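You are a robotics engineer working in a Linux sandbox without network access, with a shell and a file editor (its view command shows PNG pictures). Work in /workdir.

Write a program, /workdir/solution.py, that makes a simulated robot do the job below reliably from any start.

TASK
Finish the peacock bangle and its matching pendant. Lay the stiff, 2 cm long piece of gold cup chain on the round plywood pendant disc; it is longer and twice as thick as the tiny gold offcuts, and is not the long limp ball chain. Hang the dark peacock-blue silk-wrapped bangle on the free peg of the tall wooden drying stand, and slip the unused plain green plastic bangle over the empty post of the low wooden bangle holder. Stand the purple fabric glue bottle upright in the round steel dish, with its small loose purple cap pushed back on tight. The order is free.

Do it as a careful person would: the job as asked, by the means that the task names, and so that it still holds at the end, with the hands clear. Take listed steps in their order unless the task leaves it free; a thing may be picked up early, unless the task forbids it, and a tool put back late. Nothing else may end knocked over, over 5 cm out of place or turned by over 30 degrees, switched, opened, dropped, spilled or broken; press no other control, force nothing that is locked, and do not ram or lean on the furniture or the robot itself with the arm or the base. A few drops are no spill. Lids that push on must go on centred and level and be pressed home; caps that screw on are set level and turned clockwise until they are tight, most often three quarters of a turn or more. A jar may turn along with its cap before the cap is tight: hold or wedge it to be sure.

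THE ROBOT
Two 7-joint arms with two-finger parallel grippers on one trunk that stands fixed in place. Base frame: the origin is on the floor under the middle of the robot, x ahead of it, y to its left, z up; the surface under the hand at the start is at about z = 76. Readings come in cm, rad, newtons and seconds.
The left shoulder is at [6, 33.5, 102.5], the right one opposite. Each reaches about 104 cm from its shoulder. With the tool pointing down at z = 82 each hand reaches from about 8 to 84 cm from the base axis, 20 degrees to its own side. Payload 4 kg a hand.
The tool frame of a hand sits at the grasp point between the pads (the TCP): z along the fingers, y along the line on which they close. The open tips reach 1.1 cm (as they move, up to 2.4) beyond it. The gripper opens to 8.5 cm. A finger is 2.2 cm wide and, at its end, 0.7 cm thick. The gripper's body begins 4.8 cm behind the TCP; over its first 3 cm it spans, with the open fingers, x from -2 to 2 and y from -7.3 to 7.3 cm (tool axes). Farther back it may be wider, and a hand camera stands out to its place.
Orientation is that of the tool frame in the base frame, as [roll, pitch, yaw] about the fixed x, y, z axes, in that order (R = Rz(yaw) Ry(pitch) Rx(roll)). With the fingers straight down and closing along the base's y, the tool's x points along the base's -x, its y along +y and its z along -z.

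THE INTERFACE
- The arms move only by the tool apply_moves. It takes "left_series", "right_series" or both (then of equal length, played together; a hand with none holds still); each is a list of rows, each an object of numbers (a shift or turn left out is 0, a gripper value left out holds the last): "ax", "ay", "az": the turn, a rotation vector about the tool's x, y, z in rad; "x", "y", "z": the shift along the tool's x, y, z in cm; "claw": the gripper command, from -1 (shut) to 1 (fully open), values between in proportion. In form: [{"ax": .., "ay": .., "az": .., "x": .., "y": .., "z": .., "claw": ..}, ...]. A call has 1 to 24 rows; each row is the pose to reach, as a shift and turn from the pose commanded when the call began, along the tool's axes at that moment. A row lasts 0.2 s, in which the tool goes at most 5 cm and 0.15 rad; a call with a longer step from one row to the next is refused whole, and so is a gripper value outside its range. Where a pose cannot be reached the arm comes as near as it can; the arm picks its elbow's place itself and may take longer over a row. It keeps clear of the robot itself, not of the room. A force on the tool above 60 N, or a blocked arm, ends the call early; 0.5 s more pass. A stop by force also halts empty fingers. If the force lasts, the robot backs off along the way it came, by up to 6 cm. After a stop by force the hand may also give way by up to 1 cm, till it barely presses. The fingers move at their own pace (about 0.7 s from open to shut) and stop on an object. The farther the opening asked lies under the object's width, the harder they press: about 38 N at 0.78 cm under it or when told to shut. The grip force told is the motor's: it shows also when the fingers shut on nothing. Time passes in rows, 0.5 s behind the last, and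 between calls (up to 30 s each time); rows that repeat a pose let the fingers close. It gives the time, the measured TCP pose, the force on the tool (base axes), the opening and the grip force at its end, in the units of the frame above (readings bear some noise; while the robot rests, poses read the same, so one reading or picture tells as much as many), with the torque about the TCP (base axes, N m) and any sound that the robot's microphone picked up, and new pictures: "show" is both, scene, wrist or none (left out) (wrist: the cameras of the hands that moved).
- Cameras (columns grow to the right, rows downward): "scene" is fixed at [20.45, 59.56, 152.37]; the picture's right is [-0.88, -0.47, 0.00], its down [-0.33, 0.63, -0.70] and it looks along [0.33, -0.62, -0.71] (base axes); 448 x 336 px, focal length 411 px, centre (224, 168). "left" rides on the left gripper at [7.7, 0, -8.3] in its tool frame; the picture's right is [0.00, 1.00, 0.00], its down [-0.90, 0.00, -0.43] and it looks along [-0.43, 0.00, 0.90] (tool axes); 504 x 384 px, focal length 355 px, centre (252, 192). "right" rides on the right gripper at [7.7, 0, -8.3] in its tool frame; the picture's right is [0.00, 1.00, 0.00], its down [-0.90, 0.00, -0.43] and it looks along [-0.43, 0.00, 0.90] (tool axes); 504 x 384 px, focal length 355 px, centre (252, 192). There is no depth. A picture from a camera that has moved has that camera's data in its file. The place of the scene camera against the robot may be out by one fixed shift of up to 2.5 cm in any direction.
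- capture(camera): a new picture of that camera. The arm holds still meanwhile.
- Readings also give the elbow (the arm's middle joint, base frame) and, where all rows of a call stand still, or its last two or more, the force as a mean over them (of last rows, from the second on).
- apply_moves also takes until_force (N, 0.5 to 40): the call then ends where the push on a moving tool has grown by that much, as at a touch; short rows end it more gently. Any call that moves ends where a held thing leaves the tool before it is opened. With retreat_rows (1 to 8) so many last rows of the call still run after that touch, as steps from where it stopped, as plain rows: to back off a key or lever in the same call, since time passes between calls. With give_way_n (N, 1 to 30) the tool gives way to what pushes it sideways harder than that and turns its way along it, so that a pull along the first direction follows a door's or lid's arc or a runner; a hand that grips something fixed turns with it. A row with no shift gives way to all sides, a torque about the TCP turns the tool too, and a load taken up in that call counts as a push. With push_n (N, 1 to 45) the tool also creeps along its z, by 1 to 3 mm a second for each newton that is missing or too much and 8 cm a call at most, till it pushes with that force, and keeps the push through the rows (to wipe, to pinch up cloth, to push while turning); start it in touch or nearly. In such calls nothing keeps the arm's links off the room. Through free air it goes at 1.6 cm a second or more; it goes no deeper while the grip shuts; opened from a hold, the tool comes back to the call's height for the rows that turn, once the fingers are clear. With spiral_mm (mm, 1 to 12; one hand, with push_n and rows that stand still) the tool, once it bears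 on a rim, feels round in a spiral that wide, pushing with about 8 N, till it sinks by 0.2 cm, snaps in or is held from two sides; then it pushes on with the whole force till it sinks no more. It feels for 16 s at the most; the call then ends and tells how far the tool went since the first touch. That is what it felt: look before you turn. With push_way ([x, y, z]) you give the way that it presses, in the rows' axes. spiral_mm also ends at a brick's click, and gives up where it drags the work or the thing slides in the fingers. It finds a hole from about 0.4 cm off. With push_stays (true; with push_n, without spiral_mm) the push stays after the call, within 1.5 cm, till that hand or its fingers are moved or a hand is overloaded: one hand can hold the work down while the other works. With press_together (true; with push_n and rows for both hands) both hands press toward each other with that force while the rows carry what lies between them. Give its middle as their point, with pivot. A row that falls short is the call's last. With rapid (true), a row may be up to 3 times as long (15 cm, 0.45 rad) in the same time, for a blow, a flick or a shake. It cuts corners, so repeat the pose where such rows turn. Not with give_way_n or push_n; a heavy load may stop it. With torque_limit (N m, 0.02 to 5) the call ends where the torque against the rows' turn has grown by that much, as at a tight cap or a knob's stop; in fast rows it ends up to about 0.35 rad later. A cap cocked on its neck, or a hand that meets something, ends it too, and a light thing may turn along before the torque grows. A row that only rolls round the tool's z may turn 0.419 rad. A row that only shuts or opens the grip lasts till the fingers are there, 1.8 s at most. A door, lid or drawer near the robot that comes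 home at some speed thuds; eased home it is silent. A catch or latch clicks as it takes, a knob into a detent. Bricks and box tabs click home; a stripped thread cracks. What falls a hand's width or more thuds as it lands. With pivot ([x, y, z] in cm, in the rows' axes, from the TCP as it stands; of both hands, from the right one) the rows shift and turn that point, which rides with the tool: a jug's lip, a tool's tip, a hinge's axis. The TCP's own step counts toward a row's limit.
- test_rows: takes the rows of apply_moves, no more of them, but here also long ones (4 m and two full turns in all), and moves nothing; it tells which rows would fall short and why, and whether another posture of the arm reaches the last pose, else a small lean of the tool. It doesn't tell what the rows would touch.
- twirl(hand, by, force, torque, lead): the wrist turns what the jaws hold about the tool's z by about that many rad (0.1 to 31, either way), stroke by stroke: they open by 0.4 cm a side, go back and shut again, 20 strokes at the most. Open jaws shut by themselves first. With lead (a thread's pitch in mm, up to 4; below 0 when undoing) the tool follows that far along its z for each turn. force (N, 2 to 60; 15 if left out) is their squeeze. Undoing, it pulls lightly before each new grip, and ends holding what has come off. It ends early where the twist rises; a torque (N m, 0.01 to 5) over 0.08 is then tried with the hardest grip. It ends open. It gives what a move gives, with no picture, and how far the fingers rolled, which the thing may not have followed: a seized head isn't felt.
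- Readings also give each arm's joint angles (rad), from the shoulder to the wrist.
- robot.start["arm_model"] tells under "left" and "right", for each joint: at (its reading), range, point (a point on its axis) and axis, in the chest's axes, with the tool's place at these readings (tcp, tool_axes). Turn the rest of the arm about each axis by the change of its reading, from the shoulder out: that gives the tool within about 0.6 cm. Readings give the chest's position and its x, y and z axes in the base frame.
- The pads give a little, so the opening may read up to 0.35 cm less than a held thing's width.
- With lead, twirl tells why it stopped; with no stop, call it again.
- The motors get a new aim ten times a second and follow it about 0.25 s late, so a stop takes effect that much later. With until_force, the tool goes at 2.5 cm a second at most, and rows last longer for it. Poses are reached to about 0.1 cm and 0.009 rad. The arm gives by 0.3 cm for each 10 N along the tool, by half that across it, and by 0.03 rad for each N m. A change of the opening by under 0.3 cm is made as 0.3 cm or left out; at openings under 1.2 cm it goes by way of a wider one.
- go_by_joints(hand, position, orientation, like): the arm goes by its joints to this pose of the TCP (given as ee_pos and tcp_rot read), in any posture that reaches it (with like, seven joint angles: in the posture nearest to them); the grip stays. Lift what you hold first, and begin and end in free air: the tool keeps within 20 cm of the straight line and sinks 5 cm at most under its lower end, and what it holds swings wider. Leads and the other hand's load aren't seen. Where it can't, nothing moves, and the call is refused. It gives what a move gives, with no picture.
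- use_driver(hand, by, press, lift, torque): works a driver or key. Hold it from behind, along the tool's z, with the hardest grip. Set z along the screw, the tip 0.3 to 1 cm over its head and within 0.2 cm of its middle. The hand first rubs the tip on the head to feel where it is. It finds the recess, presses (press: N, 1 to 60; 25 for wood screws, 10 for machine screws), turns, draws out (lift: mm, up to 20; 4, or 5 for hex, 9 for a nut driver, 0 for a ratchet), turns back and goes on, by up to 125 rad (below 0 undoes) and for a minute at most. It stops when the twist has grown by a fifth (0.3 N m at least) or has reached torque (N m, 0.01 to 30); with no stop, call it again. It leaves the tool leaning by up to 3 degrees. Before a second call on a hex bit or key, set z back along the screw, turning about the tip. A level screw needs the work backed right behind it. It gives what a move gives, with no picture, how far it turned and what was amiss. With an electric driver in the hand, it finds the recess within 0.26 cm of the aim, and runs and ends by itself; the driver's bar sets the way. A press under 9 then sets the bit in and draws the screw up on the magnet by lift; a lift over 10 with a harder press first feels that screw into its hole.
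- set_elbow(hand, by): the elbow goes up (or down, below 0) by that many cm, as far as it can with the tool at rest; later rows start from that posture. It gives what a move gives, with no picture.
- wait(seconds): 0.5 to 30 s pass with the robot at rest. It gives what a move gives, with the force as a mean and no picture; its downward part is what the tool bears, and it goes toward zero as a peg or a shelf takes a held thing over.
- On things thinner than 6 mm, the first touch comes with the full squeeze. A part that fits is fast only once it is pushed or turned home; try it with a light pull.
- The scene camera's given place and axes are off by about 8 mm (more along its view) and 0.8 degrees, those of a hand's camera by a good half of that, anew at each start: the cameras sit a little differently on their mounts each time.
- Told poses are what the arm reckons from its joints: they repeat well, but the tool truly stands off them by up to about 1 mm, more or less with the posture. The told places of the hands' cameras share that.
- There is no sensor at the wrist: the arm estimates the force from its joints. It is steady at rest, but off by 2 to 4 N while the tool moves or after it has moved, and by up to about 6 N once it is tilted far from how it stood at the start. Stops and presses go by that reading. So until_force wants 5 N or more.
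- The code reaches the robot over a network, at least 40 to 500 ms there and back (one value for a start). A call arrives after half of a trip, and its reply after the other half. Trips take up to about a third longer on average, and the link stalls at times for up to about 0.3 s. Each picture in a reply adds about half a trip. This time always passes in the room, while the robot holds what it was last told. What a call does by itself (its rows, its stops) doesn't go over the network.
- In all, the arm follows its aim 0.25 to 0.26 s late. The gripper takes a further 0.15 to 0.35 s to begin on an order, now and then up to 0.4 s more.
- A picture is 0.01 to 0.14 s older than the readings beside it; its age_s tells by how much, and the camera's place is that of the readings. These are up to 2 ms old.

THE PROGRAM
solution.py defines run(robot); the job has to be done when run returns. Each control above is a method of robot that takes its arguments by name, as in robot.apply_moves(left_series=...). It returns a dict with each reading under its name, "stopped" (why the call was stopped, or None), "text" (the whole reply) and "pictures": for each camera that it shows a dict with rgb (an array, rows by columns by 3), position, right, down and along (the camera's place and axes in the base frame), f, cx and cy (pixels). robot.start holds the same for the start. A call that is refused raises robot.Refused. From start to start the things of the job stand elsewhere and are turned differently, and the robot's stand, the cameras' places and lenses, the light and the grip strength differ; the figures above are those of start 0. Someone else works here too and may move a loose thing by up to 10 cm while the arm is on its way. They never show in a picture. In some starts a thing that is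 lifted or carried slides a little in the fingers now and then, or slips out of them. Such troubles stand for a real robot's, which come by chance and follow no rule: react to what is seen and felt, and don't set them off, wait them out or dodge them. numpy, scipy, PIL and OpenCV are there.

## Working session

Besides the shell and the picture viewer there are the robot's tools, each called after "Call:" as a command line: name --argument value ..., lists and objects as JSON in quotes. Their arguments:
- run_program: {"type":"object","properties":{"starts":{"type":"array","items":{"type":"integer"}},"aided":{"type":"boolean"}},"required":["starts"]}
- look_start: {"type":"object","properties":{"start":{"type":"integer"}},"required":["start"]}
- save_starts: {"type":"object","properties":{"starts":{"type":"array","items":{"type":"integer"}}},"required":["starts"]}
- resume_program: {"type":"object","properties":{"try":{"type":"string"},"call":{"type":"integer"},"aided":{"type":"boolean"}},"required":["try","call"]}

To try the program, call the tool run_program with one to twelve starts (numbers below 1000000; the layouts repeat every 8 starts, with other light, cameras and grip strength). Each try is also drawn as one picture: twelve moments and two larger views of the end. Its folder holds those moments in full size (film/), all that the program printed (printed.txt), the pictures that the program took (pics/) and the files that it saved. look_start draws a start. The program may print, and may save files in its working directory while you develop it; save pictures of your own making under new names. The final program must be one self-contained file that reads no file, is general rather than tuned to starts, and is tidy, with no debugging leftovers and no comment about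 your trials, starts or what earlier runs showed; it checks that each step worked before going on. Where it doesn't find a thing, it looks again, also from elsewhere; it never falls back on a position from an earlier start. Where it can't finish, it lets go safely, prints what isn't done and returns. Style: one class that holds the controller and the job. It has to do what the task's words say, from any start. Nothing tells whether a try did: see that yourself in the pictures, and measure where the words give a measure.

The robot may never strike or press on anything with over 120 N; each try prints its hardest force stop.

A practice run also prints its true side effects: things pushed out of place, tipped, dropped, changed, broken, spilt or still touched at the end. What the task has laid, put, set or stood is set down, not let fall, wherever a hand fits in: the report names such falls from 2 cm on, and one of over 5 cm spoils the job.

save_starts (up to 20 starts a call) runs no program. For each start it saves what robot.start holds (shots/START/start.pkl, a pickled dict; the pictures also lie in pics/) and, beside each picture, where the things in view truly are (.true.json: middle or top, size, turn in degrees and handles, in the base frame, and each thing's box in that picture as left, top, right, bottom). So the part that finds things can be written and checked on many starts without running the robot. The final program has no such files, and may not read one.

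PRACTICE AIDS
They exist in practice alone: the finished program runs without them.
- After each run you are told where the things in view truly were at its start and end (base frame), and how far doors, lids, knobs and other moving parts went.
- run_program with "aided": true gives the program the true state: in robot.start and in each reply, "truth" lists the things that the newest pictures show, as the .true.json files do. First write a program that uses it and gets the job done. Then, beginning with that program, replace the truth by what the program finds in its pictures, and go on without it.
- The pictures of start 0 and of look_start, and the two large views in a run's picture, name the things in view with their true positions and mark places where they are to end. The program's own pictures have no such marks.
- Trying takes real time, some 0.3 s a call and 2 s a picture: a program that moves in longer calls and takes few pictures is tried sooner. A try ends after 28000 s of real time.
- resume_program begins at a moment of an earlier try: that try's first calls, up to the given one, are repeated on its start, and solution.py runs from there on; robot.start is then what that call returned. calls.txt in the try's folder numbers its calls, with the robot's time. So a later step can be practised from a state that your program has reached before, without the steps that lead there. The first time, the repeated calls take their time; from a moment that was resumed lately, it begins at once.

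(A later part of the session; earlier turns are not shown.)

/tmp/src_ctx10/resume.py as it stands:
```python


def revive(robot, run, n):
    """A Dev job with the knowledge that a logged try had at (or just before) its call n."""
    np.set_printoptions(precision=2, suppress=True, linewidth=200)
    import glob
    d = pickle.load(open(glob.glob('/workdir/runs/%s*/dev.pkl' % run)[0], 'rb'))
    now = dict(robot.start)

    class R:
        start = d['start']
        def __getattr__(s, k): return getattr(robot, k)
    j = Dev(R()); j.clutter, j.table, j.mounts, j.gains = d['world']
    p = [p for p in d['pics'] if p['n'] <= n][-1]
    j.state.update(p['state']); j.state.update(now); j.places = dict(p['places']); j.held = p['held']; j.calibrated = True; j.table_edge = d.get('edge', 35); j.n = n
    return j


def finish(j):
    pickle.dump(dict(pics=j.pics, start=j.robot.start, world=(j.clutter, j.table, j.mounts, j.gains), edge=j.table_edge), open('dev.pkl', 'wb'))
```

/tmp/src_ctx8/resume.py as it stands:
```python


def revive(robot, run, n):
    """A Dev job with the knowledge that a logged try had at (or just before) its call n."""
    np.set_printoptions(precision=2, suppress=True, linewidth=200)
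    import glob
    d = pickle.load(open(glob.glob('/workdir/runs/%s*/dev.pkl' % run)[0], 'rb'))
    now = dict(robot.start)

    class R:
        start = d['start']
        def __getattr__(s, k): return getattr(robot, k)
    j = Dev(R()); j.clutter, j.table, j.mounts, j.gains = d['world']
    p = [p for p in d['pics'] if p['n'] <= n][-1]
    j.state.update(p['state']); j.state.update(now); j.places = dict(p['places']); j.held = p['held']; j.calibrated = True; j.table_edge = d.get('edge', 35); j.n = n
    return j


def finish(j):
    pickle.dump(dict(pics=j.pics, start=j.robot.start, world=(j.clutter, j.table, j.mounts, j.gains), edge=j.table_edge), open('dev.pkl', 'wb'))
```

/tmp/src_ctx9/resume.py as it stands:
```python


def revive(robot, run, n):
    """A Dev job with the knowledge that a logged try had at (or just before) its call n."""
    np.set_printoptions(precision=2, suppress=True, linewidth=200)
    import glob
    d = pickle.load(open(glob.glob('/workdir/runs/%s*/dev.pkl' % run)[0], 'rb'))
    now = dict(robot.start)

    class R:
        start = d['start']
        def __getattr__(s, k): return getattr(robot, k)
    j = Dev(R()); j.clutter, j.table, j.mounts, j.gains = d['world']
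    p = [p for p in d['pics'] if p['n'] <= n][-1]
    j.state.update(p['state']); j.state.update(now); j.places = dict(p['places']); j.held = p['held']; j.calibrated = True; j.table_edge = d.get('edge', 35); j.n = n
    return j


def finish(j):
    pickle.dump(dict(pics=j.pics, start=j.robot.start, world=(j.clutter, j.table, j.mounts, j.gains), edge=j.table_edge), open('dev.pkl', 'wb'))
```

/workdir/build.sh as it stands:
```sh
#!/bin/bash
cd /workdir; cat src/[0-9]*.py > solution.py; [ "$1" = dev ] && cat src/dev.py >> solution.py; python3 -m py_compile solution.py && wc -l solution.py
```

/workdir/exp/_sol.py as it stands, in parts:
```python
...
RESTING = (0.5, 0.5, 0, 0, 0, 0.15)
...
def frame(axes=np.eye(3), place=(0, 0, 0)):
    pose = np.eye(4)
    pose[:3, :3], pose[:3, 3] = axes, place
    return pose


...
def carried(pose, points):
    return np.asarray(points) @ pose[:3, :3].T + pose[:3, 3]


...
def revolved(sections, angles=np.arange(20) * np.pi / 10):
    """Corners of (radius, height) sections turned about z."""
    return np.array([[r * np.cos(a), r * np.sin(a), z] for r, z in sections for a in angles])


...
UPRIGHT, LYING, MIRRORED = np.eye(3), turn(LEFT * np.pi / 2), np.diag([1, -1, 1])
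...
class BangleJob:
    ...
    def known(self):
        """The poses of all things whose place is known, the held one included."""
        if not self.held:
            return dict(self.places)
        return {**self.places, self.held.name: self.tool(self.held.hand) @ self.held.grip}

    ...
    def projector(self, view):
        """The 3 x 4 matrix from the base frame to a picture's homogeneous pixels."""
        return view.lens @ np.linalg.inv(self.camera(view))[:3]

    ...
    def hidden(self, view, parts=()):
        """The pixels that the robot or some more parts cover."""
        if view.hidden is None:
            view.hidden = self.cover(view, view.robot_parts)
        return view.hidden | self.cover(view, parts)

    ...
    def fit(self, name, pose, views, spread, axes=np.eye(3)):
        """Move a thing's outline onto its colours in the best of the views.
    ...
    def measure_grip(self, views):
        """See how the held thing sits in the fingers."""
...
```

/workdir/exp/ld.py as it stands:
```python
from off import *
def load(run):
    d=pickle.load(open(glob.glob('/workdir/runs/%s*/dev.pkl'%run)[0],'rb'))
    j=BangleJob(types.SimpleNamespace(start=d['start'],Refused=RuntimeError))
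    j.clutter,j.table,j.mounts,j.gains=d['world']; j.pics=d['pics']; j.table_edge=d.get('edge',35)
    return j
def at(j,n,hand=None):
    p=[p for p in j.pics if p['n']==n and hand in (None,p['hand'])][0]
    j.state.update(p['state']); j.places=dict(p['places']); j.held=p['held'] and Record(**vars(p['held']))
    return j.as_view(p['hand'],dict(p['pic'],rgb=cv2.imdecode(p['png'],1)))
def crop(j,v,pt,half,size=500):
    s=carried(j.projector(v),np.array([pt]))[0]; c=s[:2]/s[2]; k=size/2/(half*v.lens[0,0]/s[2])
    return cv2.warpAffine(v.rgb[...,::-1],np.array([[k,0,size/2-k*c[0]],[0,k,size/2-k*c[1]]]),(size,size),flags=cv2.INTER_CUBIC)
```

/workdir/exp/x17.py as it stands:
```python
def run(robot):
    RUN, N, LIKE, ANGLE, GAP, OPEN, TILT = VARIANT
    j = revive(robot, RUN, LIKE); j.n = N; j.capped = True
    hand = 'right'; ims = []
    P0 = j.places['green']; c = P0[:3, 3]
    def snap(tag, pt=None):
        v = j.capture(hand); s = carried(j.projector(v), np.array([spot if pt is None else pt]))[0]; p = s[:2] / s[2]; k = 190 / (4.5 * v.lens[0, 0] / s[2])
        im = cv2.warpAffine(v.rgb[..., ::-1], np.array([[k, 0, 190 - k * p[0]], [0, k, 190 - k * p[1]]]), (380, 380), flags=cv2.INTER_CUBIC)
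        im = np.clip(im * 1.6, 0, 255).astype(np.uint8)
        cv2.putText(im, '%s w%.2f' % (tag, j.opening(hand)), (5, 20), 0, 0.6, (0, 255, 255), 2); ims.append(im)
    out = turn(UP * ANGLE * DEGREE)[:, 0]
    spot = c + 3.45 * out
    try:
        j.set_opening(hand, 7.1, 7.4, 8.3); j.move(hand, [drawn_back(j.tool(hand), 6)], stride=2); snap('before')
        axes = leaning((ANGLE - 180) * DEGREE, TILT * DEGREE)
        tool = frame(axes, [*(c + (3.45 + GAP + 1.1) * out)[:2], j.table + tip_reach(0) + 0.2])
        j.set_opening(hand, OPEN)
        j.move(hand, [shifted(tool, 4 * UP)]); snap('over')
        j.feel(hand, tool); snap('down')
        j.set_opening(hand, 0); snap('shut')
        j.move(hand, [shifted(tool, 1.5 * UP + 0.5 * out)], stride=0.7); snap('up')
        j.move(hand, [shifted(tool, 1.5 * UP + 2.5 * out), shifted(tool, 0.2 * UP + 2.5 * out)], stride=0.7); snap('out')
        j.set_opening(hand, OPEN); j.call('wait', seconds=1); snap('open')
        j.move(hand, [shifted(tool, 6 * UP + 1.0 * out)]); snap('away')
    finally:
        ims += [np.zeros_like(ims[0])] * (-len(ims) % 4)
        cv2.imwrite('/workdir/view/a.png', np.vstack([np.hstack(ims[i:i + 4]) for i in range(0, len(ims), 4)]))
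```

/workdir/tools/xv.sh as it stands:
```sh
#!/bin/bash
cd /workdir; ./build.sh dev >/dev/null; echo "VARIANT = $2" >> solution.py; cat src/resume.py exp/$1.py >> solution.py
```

Call:
resume_program --try "runs/060_start72" --call 251

```text
start 72: the program ran to its end; ended at 500 s after 19 calls; force stops 0; side effects: none; picture: runs/063_start72/film.png
truly, at the start (base frame, cm): gold cup chain middle [38.6, -6.3, 76.2], turned -48.0 degrees; plywood pendant disc middle [38.7, 14.1, 76.1], turned 116.0 degrees; peacock silk bangle middle [75.1, 9.2, 76.6], turned -90.0 degrees; drying peg top [50.0, -35.5, 92.7], turned -90.0 degrees; plastic bangle middle [73.5, -10.4, 76.6], turned -90.0 degrees; front bangle post top [47.4, 26.0, 77.4], turned -90.0 degrees; fabric glue bottle middle [68.2, -4.7, 77.9], turned 94.0 degrees; steel dish middle [91.0, -20.3, 77.6], turned 58.0 degrees; beaded silk bangle middle [48.2, -24.5, 89.7], turned -90.0 degrees; beaded silk bangle middle [50.6, -24.5, 89.7], turned -90.0 degrees; beaded silk bangle middle [53.0, -24.5, 89.7], turned -90.0 degrees; plastic bangle middle [56.5, 26.1, 82.9], turned -18.0 degrees; plastic bangle middle [56.7, 25.8, 81.7], turned -36.0 degrees; glue cap middle [52.0, -4.0, 77.5], turned -90.0 degrees; plastic bangle middle [56.6, 26.0, 80.5], turned -54.0 degrees; plastic bangle middle [56.4, 25.8, 79.3], turned -72.0 degrees
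truly, at the end (base frame, cm): plywood pendant disc middle [38.7, 14.1, 76.1], turned 116.0 degrees; peacock silk bangle middle [75.1, 9.2, 76.6], turned -90.0 degrees; drying peg top [50.0, -35.5, 92.7], turned -90.0 degrees; plastic bangle middle [73.5, -10.5, 76.6], turned -90.0 degrees; front bangle post top [47.4, 26.0, 77.4], turned -90.0 degrees; fabric glue bottle middle [91.2, -20.8, 84.0], turned -59.0 degrees; steel dish middle [91.0, -20.3, 77.6], turned 58.0 degrees; thread wisp middle [67.2, -8.1, 76.0]; silk thread spool middle [80.3, -7.0, 77.4], turned 166.0 degrees; silver thread end middle [79.2, 0.3, 76.0]; gold ball chain middle [72.3, 5.1, 76.1]; silk thread spool middle [84.0, -4.9, 77.4], turned 165.0 degrees; pearl bead chain middle [67.9, 7.4, 76.1]; beaded silk bangle middle [53.0, -24.5, 89.7], turned -90.0 degrees; beaded silk bangle middle [50.6, -24.5, 89.7], turned -90.0 degrees; beaded silk bangle middle [48.2, -24.5, 89.7], turned -90.0 degrees
truly, parts that move: tweezer leg turns from 0 (shut) to 5 (open) degrees: -0 at the start, -0 to -0 on the way, -0 at the end
```

View /workdir/view/a.png

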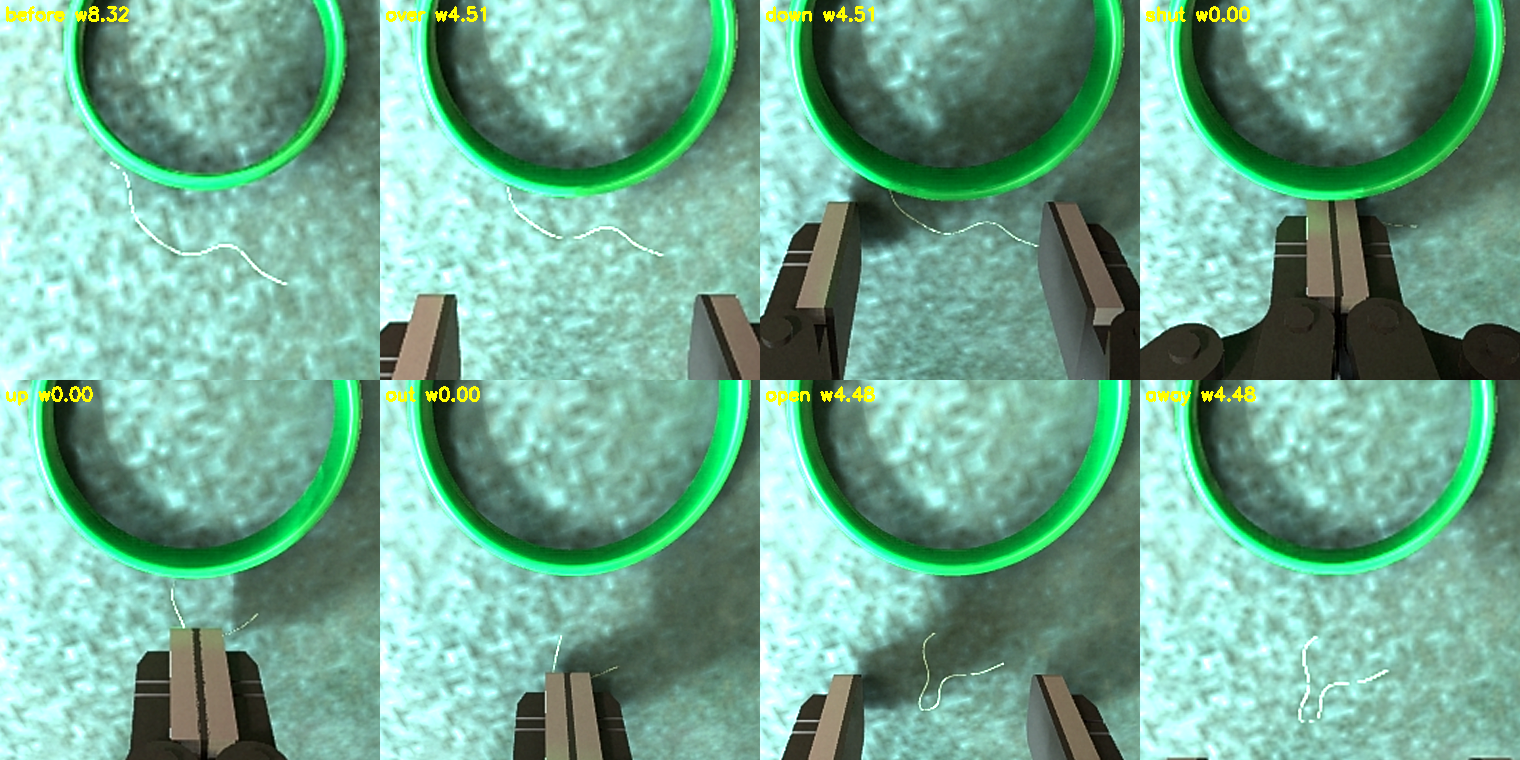

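```bash
cd /workdir; sed -i "s/        j.set_opening(hand, 7.1, 7.4, 8.3); j.move(hand, \[drawn_back(j.tool(hand), 6)\], stride=2); snap('before')/        snap('before')/" exp/x17.py; tools/xv.sh x17 "('060_start72',246,249,141,0.15,2.5,0)"
```

```text
(no output)
```

Call:
resume_program --try "runs/060_start72" --call 246

```text
start 72: the program ran to its end; ended at 487 s after 17 calls; force stops 0; side effects: none; picture: runs/064_start72/film.png
truly, at the start (base frame, cm): gold cup chain middle [38.6, -6.3, 76.2], turned -48.0 degrees; plywood pendant disc middle [38.7, 14.1, 76.1], turned 116.0 degrees; peacock silk bangle middle [75.1, 9.2, 76.6], turned -90.0 degrees; drying peg top [50.0, -35.5, 92.7], turned -90.0 degrees; plastic bangle middle [73.5, -10.4, 76.6], turned -90.0 degrees; front bangle post top [47.4, 26.0, 77.4], turned -90.0 degrees; fabric glue bottle middle [68.2, -4.7, 77.9], turned 94.0 degrees; steel dish middle [91.0, -20.3, 77.6], turned 58.0 degrees; beaded silk bangle middle [48.2, -24.5, 89.7], turned -90.0 degrees; beaded silk bangle middle [50.6, -24.5, 89.7], turned -90.0 degrees; beaded silk bangle middle [53.0, -24.5, 89.7], turned -90.0 degrees; plastic bangle middle [56.5, 26.1, 82.9], turned -18.0 degrees; plastic bangle middle [56.7, 25.8, 81.7], turned -36.0 degrees; glue cap middle [52.0, -4.0, 77.5], turned -90.0 degrees; plastic bangle middle [56.6, 26.0, 80.5], turned -54.0 degrees; plastic bangle middle [56.4, 25.8, 79.3], turned -72.0 degrees
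truly, at the end (base frame, cm): gold cup chain middle [38.6, -6.3, 76.2], turned -48.0 degrees; plywood pendant disc middle [38.7, 14.1, 76.1], turned 116.0 degrees; peacock silk bangle middle [75.1, 9.2, 76.6], turned -90.0 degrees; plastic bangle middle [73.5, -10.4, 76.6], turned -90.0 degrees; front bangle post top [47.4, 26.0, 77.4], turned -90.0 degrees; fabric glue bottle middle [91.2, -20.8, 84.0], turned -59.0 degrees; steel dish middle [91.0, -20.3, 77.6], turned 58.0 degrees; thread wisp middle [69.8, -7.0, 76.0]; thread scrap middle [77.8, -9.2, 76.0]; silk thread spool middle [80.3, -7.0, 77.4], turned 166.0 degrees; gold ball chain middle [72.3, 5.1, 76.1]; silver thread end middle [79.2, 0.3, 76.0]; gold chain offcut middle [77.2, 4.6, 76.1], turned -90.0 degrees; pearl bead chain middle [67.9, 7.4, 76.1]; green stone strip middle [78.1, 4.3, 76.1], turned -164.0 degrees; silk thread spool middle [84.0, -4.9, 77.4], turned 165.0 degrees
truly, parts that move: glue gun trigger turns from 0 (shut) to 22 (open) degrees: -0 at the start, -0 to -0 on the way, -0 at the end; tweezer leg turns from 0 (shut) to 5 (open) degrees: -0 at the start, -0 to -0 on the way, -0 at the end
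```

View /workdir/view/a.png

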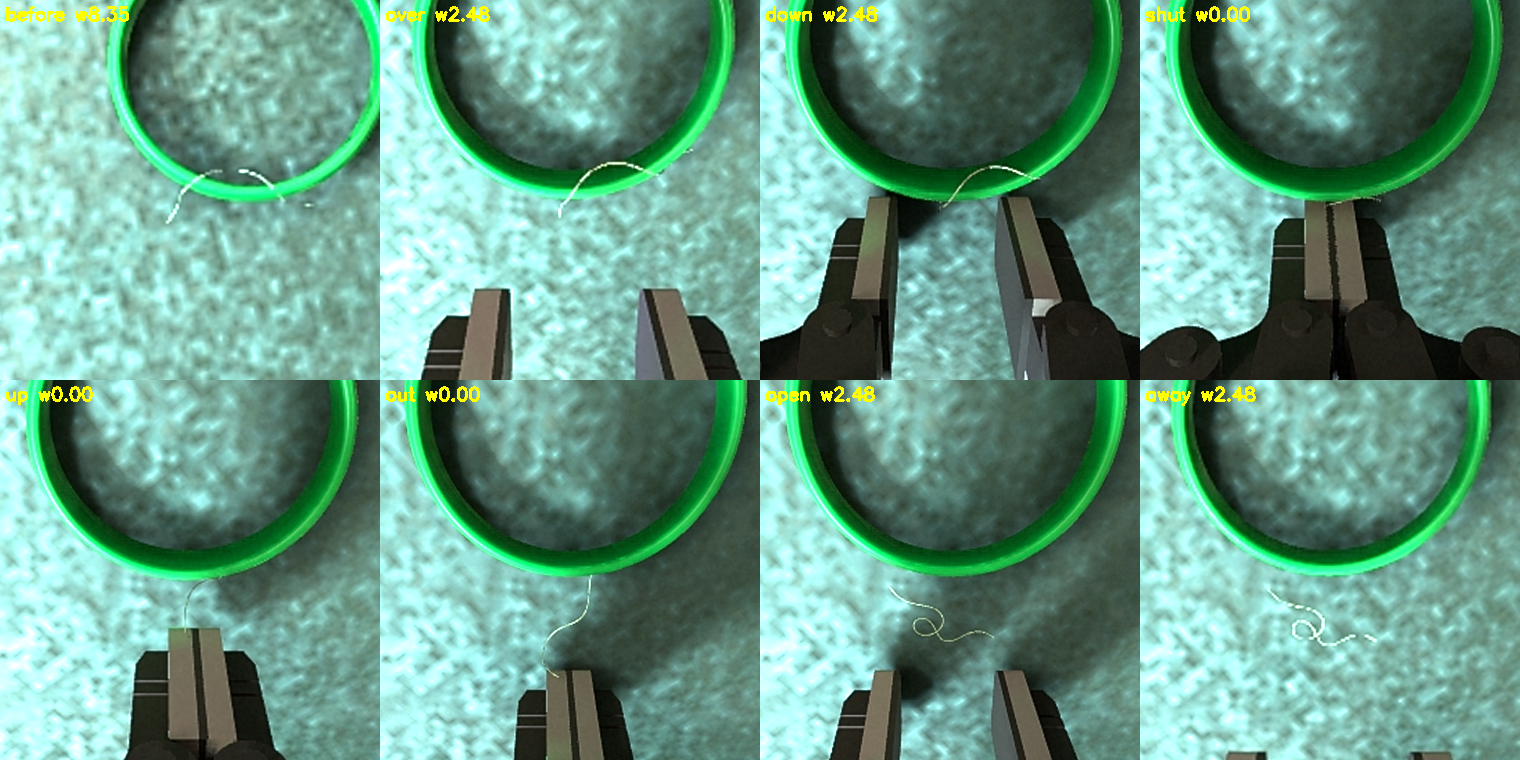

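```bash
cd /workdir; tools/xv.sh x17 "('060_start72',246,249,158,0.15,5.5,0)"
```

```text
(no output)
```

Call:
resume_program --try "runs/060_start72" --call 246

```text
start 72: the program ran to its end; ended at 487 s after 17 calls; force stops 0; side effects: none; picture: runs/065_start72/film.png
truly, at the start (base frame, cm): gold cup chain middle [38.6, -6.3, 76.2], turned -48.0 degrees; plywood pendant disc middle [38.7, 14.1, 76.1], turned 116.0 degrees; peacock silk bangle middle [75.1, 9.2, 76.6], turned -90.0 degrees; drying peg top [50.0, -35.5, 92.7], turned -90.0 degrees; plastic bangle middle [73.5, -10.4, 76.6], turned -90.0 degrees; front bangle post top [47.4, 26.0, 77.4], turned -90.0 degrees; fabric glue bottle middle [68.2, -4.7, 77.9], turned 94.0 degrees; steel dish middle [91.0, -20.3, 77.6], turned 58.0 degrees; beaded silk bangle middle [48.2, -24.5, 89.7], turned -90.0 degrees; beaded silk bangle middle [50.6, -24.5, 89.7], turned -90.0 degrees; beaded silk bangle middle [53.0, -24.5, 89.7], turned -90.0 degrees; plastic bangle middle [56.5, 26.1, 82.9], turned -18.0 degrees; plastic bangle middle [56.7, 25.8, 81.7], turned -36.0 degrees; glue cap middle [52.0, -4.0, 77.5], turned -90.0 degrees; plastic bangle middle [56.6, 26.0, 80.5], turned -54.0 degrees; plastic bangle middle [56.4, 25.8, 79.3], turned -72.0 degrees
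truly, at the end (base frame, cm): plywood pendant disc middle [38.7, 14.1, 76.1], turned 116.0 degrees; peacock silk bangle middle [75.1, 9.2, 76.6], turned -90.0 degrees; drying peg top [50.0, -35.5, 92.7], turned -90.0 degrees; plastic bangle middle [73.5, -10.4, 76.6], turned -90.0 degrees; front bangle post top [47.4, 26.0, 77.4], turned -90.0 degrees; fabric glue bottle middle [91.2, -20.8, 84.0], turned -59.0 degrees; steel dish middle [91.0, -20.3, 77.6], turned 58.0 degrees; thread wisp middle [69.8, -9.7, 76.1]; silk thread spool middle [80.3, -7.0, 77.4], turned 166.0 degrees; silver thread end middle [79.2, 0.3, 76.0]; gold ball chain middle [72.3, 5.1, 76.1]; silk thread spool middle [84.0, -4.9, 77.4], turned 165.0 degrees; pearl bead chain middle [67.9, 7.4, 76.1]; beaded silk bangle middle [53.0, -24.5, 89.7], turned -90.0 degrees; beaded silk bangle middle [50.6, -24.5, 89.7], turned -90.0 degrees; beaded silk bangle middle [48.2, -24.5, 89.7], turned -90.0 degrees
truly, parts that move: tweezer leg turns from 0 (shut) to 5 (open) degrees: -0 at the start, -0 to -0 on the way, -0 at the end
```

View /workdir/view/a.png

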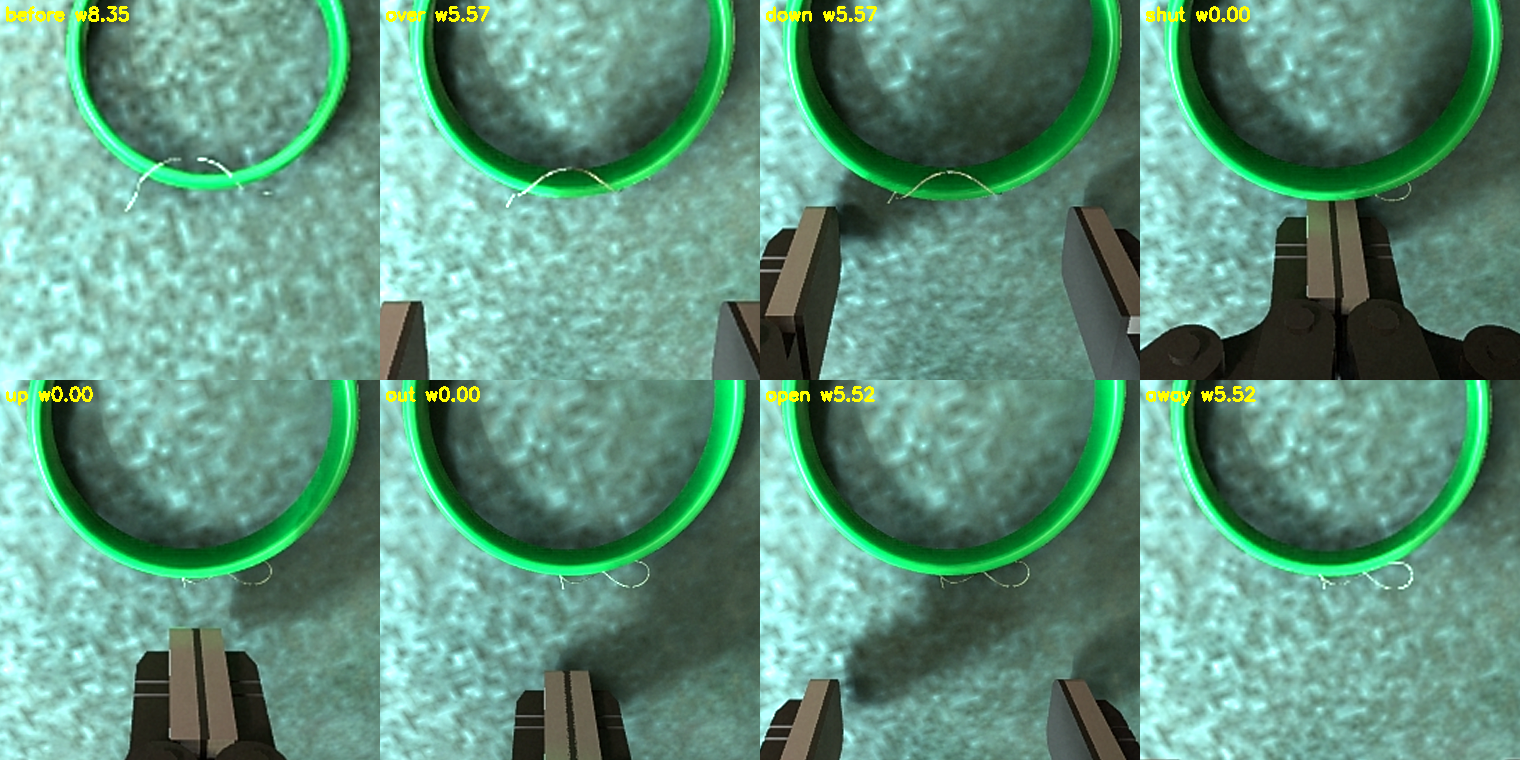

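```bash
cd /workdir; cat > exp/q1.py <<'E'
from ld import *
import os
out=[]
for d in sorted(glob.glob('/workdir/runs/0[3-6]?_start*')):
    run=os.path.basename(d)
    if not os.path.exists(d+'/dev.pkl'): continue
    L=open(d+'/log.txt').read().split('\n')
    ks=[k for k,l in enumerate(L) if '== pick green' in l]
    if not ks: continue
    try: j=load(run)
    except Exception as e: continue
    for r,k in enumerate(ks):
        f=[l for l in L[k:k+25] if 'FIT green' in l]
        if not f: continue
        n=int(f[0].split()[0])
        try: v=at(j,n)
        except Exception: continue
        if 'green' not in j.places: continue
        ft=j.fit('green',j.places['green'],[v],RESTING)
        if ft.match<0.5: continue
        j.hidden(v); v.cues=None; v.robot_parts=[]
        out.append((run,r,n,v,ft.pose,dict(j.mounts),j.table))
pickle.dump(out,open('/tmp/hover.pkl','wb')); print(len(out))
E
cd exp; time python3 q1.py
cat > q2.py <<'E'
from ld import *
D=pickle.load(open('/tmp/hover.pkl','rb')); j=load('060_start72')
def spikes(v,P,sections):
    wall=carried(P,revolved(sections,np.arange(240)*np.pi/120))
    seen=carried(j.projector(v),wall); px=(seen[:,1::-1]/seen[:,2:]).T.reshape(2,len(sections),-1)
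    image=cv2.GaussianBlur(v.rgb,(0,0),0.6)+10.0
    pale=map_coordinates(image[...,0]/image[...,1],px,order=1)
    return pale-median_filter(pale,(1,21),mode='wrap')
for run,r,n,v,P,m,t in D:
    j.mounts=m; P=frame(UPRIGHT,P[:3,3])
    top=spikes(v,P,[(3.18,0.55)])[0]
    o=spikes(v,P,[(3.75,0),(3.9,-0.15),(4.05,-0.3),(4.2,-0.45)])
    reach=maximum_filter1d(o,13,axis=1,mode='wrap').sum(0)
    c=np.flatnonzero(top>0.1)
    a=np.arange(240)*1.5
    if len(c):
        b=c[reach[c].argmax()]
        print(run[:3],run[-2:],r,v.hand[0],'top L%.2f R%.2f else%.2f'%(top[90:101].max(),top[110:121].max(),np.r_[top[:85],top[130:]].max()),'reach L%.2f R%.2f'%(reach[95],reach[115]),'->',a[b], '' if 135<=a[b]<=149 else '<<<')
    else: print(run[:3],run[-2:],r,v.hand[0],'none %.2f'%top.max())
E
python3 q2.py
```

```text
67
030 32 0 r top L0.20 R0.16 else0.02 reach L0.09 R0.05 -> 142.5 
030 33 0 r top L0.16 R0.13 else0.02 reach L0.07 R0.06 -> 141.0 
030 34 0 r top L0.19 R0.12 else0.03 reach L0.11 R0.06 -> 141.0 
030 35 0 r top L0.13 R0.15 else0.03 reach L0.08 R0.06 -> 141.0 
030 36 0 r top L0.15 R0.18 else0.02 reach L0.07 R0.07 -> 142.5 
030 37 0 r top L0.20 R0.14 else0.03 reach L0.09 R0.05 -> 141.0 
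030 38 0 r top L0.20 R0.18 else0.02 reach L0.09 R0.05 -> 141.0 
030 39 0 r top L0.18 R0.20 else0.02 reach L0.09 R0.08 -> 141.0 
036 40 0 r top L0.21 R0.16 else0.03 reach L0.09 R0.07 -> 141.0 
036 41 0 r top L0.17 R0.11 else0.03 reach L0.08 R0.06 -> 141.0 
036 42 1 r top L0.03 R0.04 else0.22 reach L0.10 R0.09 -> 54.0 <<<
036 42 2 r none 0.06
036 43 0 r top L0.17 R0.13 else0.03 reach L0.06 R0.06 -> 142.5 
036 44 0 r top L0.19 R0.18 else0.03 reach L0.09 R0.06 -> 142.5 
036 44 1 r none 0.07
036 45 0 r top L0.16 R0.17 else0.03 reach L0.09 R0.04 -> 141.0 
036 46 0 r top L0.17 R0.06 else0.03 reach L0.09 R0.07 -> 141.0 
036 47 0 r top L0.21 R0.19 else0.03 reach L0.12 R0.07 -> 142.5 
037 40 0 r top L0.18 R0.08 else0.03 reach L0.09 R0.08 -> 141.0 
037 43 0 r top L0.15 R0.18 else0.03 reach L0.08 R0.06 -> 142.5 
038 40 0 r top L0.16 R0.18 else0.03 reach L0.06 R0.06 -> 141.0 
038 43 0 r top L0.14 R0.14 else0.02 reach L0.09 R0.07 -> 141.0 
042 41 0 r top L0.20 R0.07 else0.03 reach L0.07 R0.06 -> 141.0 
042 42 0 r top L0.20 R0.21 else0.03 reach L0.10 R0.08 -> 142.5 
042 45 0 r top L0.19 R0.18 else0.03 reach L0.09 R0.05 -> 141.0 
042 48 0 r top L0.21 R0.09 else0.04 reach L0.08 R0.04 -> 141.0 
042 48 1 r none 0.04
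042 49 0 r top L0.18 R0.12 else0.02 reach L0.07 R0.05 -> 142.5 
042 50 0 r top L0.21 R0.12 else0.03 reach L0.08 R0.06 -> 139.5 
042 51 0 r top L0.19 R0.23 else0.04 reach L0.08 R0.05 -> 142.5 
042 52 0 r top L0.19 R0.11 else0.03 reach L0.10 R0.07 -> 141.0 
043 49 0 r top L0.16 R0.19 else0.02 reach L0.08 R0.07 -> 142.5 
043 50 0 r top L0.22 R0.18 else0.04 reach L0.07 R0.06 -> 139.5 
043 52 0 r none 0.08
043 53 0 r top L0.19 R0.18 else0.02 reach L0.07 R0.06 -> 142.5 
052 54 0 r top L0.19 R0.18 else0.03 reach L0.07 R0.04 -> 141.0 
052 55 0 r top L0.19 R0.20 else0.04 reach L0.11 R0.05 -> 142.5 
052 56 0 r top L0.21 R0.20 else0.02 reach L0.06 R0.06 -> 142.5 
052 57 0 r top L0.20 R0.19 else0.03 reach L0.08 R0.07 -> 141.0 
052 58 0 r top L0.20 R0.22 else0.03 reach L0.08 R0.06 -> 141.0 
052 59 0 r top L0.22 R0.21 else0.03 reach L0.08 R0.05 -> 141.0 
052 59 1 r top L0.23 R0.01 else0.04 reach L0.09 R0.05 -> 133.5 <<<
052 60 0 r top L0.13 R0.15 else0.03 reach L0.07 R0.10 -> 142.5 
052 61 0 l none 0.06
052 61 1 r none 0.05
054 60 0 r none 0.04
057 62 0 r top L0.19 R0.18 else0.02 reach L0.07 R0.06 -> 141.0 
057 63 1 r none 0.05
057 64 0 r top L0.18 R0.18 else0.03 reach L0.08 R0.06 -> 142.5 
057 65 0 r top L0.24 R0.20 else0.02 reach L0.08 R0.06 -> 142.5 
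057 66 0 r top L0.19 R0.19 else0.04 reach L0.09 R0.07 -> 141.0 
057 67 1 r none 0.05
057 68 0 r top L0.20 R0.18 else0.04 reach L0.08 R0.05 -> 142.5 
057 68 1 r top L0.00 R0.22 else0.04 reach L0.12 R0.07 -> 166.5 <<<
057 68 2 r none 0.06
057 68 3 r none 0.06
057 69 0 r top L0.18 R0.17 else0.03 reach L0.11 R0.06 -> 141.0 
060 70 0 r top L0.17 R0.18 else0.02 reach L0.11 R0.07 -> 142.5 
060 71 0 r top L0.19 R0.16 else0.04 reach L0.06 R0.07 -> 141.0 
060 72 0 r top L0.21 R0.21 else0.03 reach L0.08 R0.04 -> 141.0 
060 72 1 l none 0.04
060 73 0 r top L0.18 R0.23 else0.03 reach L0.08 R0.06 -> 141.0 
060 74 0 r top L0.18 R0.21 else0.03 reach L0.06 R0.05 -> 141.0 
060 75 0 r top L0.21 R0.20 else0.04 reach L0.07 R0.05 -> 142.5 
060 76 0 r top L0.18 R0.20 else0.03 reach L0.09 R0.04 -> 141.0 
060 77 0 r none 0.05
060 77 1 r none 0.06
real	0m8.900s
user	0m6.749s
sys	0m1.738s
```

```bash
cd /workdir/exp; cat > q3.py <<'E'
from ld import *
import os
res=[]
for d in sorted(glob.glob('/workdir/runs/0[3-6]?_start*')):
    run=os.path.basename(d)
    if not os.path.exists(d+'/dev.pkl'): continue
    try: j=load(run)
    except Exception as e: continue
    for p in j.pics:
        h=p['held']
        if not(h and h.name=='green' and p['hand']==h.hand and p['state'][h.hand+'_ee_pos'][0]>62): continue
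        v=at(j,p['n'],p['hand'])
        try: j.measure_grip([v])
        except Exception: continue
        P=j.known()['green']
        hs=(0.4,0.2,0,-0.2,-0.35)
        wall=carried(P,revolved([(3.18,x*np.sign(P[2,2])) for x in hs],np.arange(240)*np.pi/120))
        seen=carried(j.projector(v),wall); px=(seen[:,1::-1]/seen[:,2:]).T.reshape(2,len(hs),-1)
        image=cv2.GaussianBlur(v.rgb,(0,0),0.6)+10.0
        pale=map_coordinates(image[...,0]/image[...,1],px,order=1)
        s=(pale-median_filter(pale,(1,21),mode='wrap'))*(1-map_coordinates(j.hidden(v),px,order=0,cval=1))
        k=np.unravel_index(s.argmax(),s.shape)
        res.append((s.max(),run[:3]+'/'+run[-2:],p['n'],p['hand'][0],k[0],k[1]))
res.sort()
print(' '.join('%.2f'%r[0] for r in res))
for r in res[-22:]: print('%.2f'%r[0],*r[1:])
print([r for r in res if r[1]=='060/72'])
E
python3 q3.py
```

```text
0.04 0.05 0.05 0.05 0.06 0.06 0.06 0.06 0.06 0.07 0.07 0.07 0.07 0.07 0.07 0.07 0.07 0.07 0.07 0.07 0.07 0.08 0.08 0.08 0.08 0.08 0.08 0.08 0.08 0.08 0.08 0.08 0.08 0.08 0.08 0.09 0.09 0.09 0.09 0.09 0.09 0.09 0.10 0.10 0.10 0.10 0.10 0.11 0.11 0.11 0.12 0.12 0.12 0.13 0.13 0.13 0.13 0.13 0.14 0.15 0.17 0.25 0.34 0.39 0.40 0.51 0.52 0.55
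0.10 057/65 235 r 4 142
0.11 060/77 520 r 3 95
0.11 052/59 316 r 4 159
0.11 042/49 384 r 4 146
0.12 030/39 170 r 0 231
0.12 036/47 169 r 1 162
0.12 031/36 189 r 4 19
0.13 031/36 177 r 3 32
0.13 057/67 297 r 4 155
0.13 036/44 171 r 4 93
0.13 030/35 165 r 4 113
0.13 060/72 290 l 4 30
0.14 036/42 318 r 2 211
0.15 036/45 200 r 3 150
0.17 036/42 216 r 4 154
0.25 057/68 297 r 3 193
0.34 057/68 270 r 4 220
0.39 052/60 203 r 3 224
0.40 054/60 204 r 3 224
0.51 057/68 239 r 3 2
0.52 060/72 256 r 3 4
0.55 052/59 287 r 2 1
[(np.float64(0.13118869634356856), '060/72', 290, 'l', np.int64(4), np.int64(30)), (np.float64(0.5174299535444393), '060/72', 256, 'r', np.int64(3), np.int64(4))]
```

```bash
cd /workdir; ls; wc -l src/*.py; cat build.sh
```

```text
__pycache__
build.sh
exp
pics
runs
shots
solution.py
src
start0
tools
view
  389 src/1_head.py
   91 src/2_core.py
  351 src/3_vision.py
  220 src/4_plan.py
  224 src/5_move.py
  412 src/6_job.py
   90 src/dev.py
   20 src/resume.py
 1797 total
#!/bin/bash
cd /workdir; cat src/[0-9]*.py > solution.py; [ "$1" = dev ] && cat src/dev.py >> solution.py; python3 -m py_compile solution.py && wc -l solution.py
```

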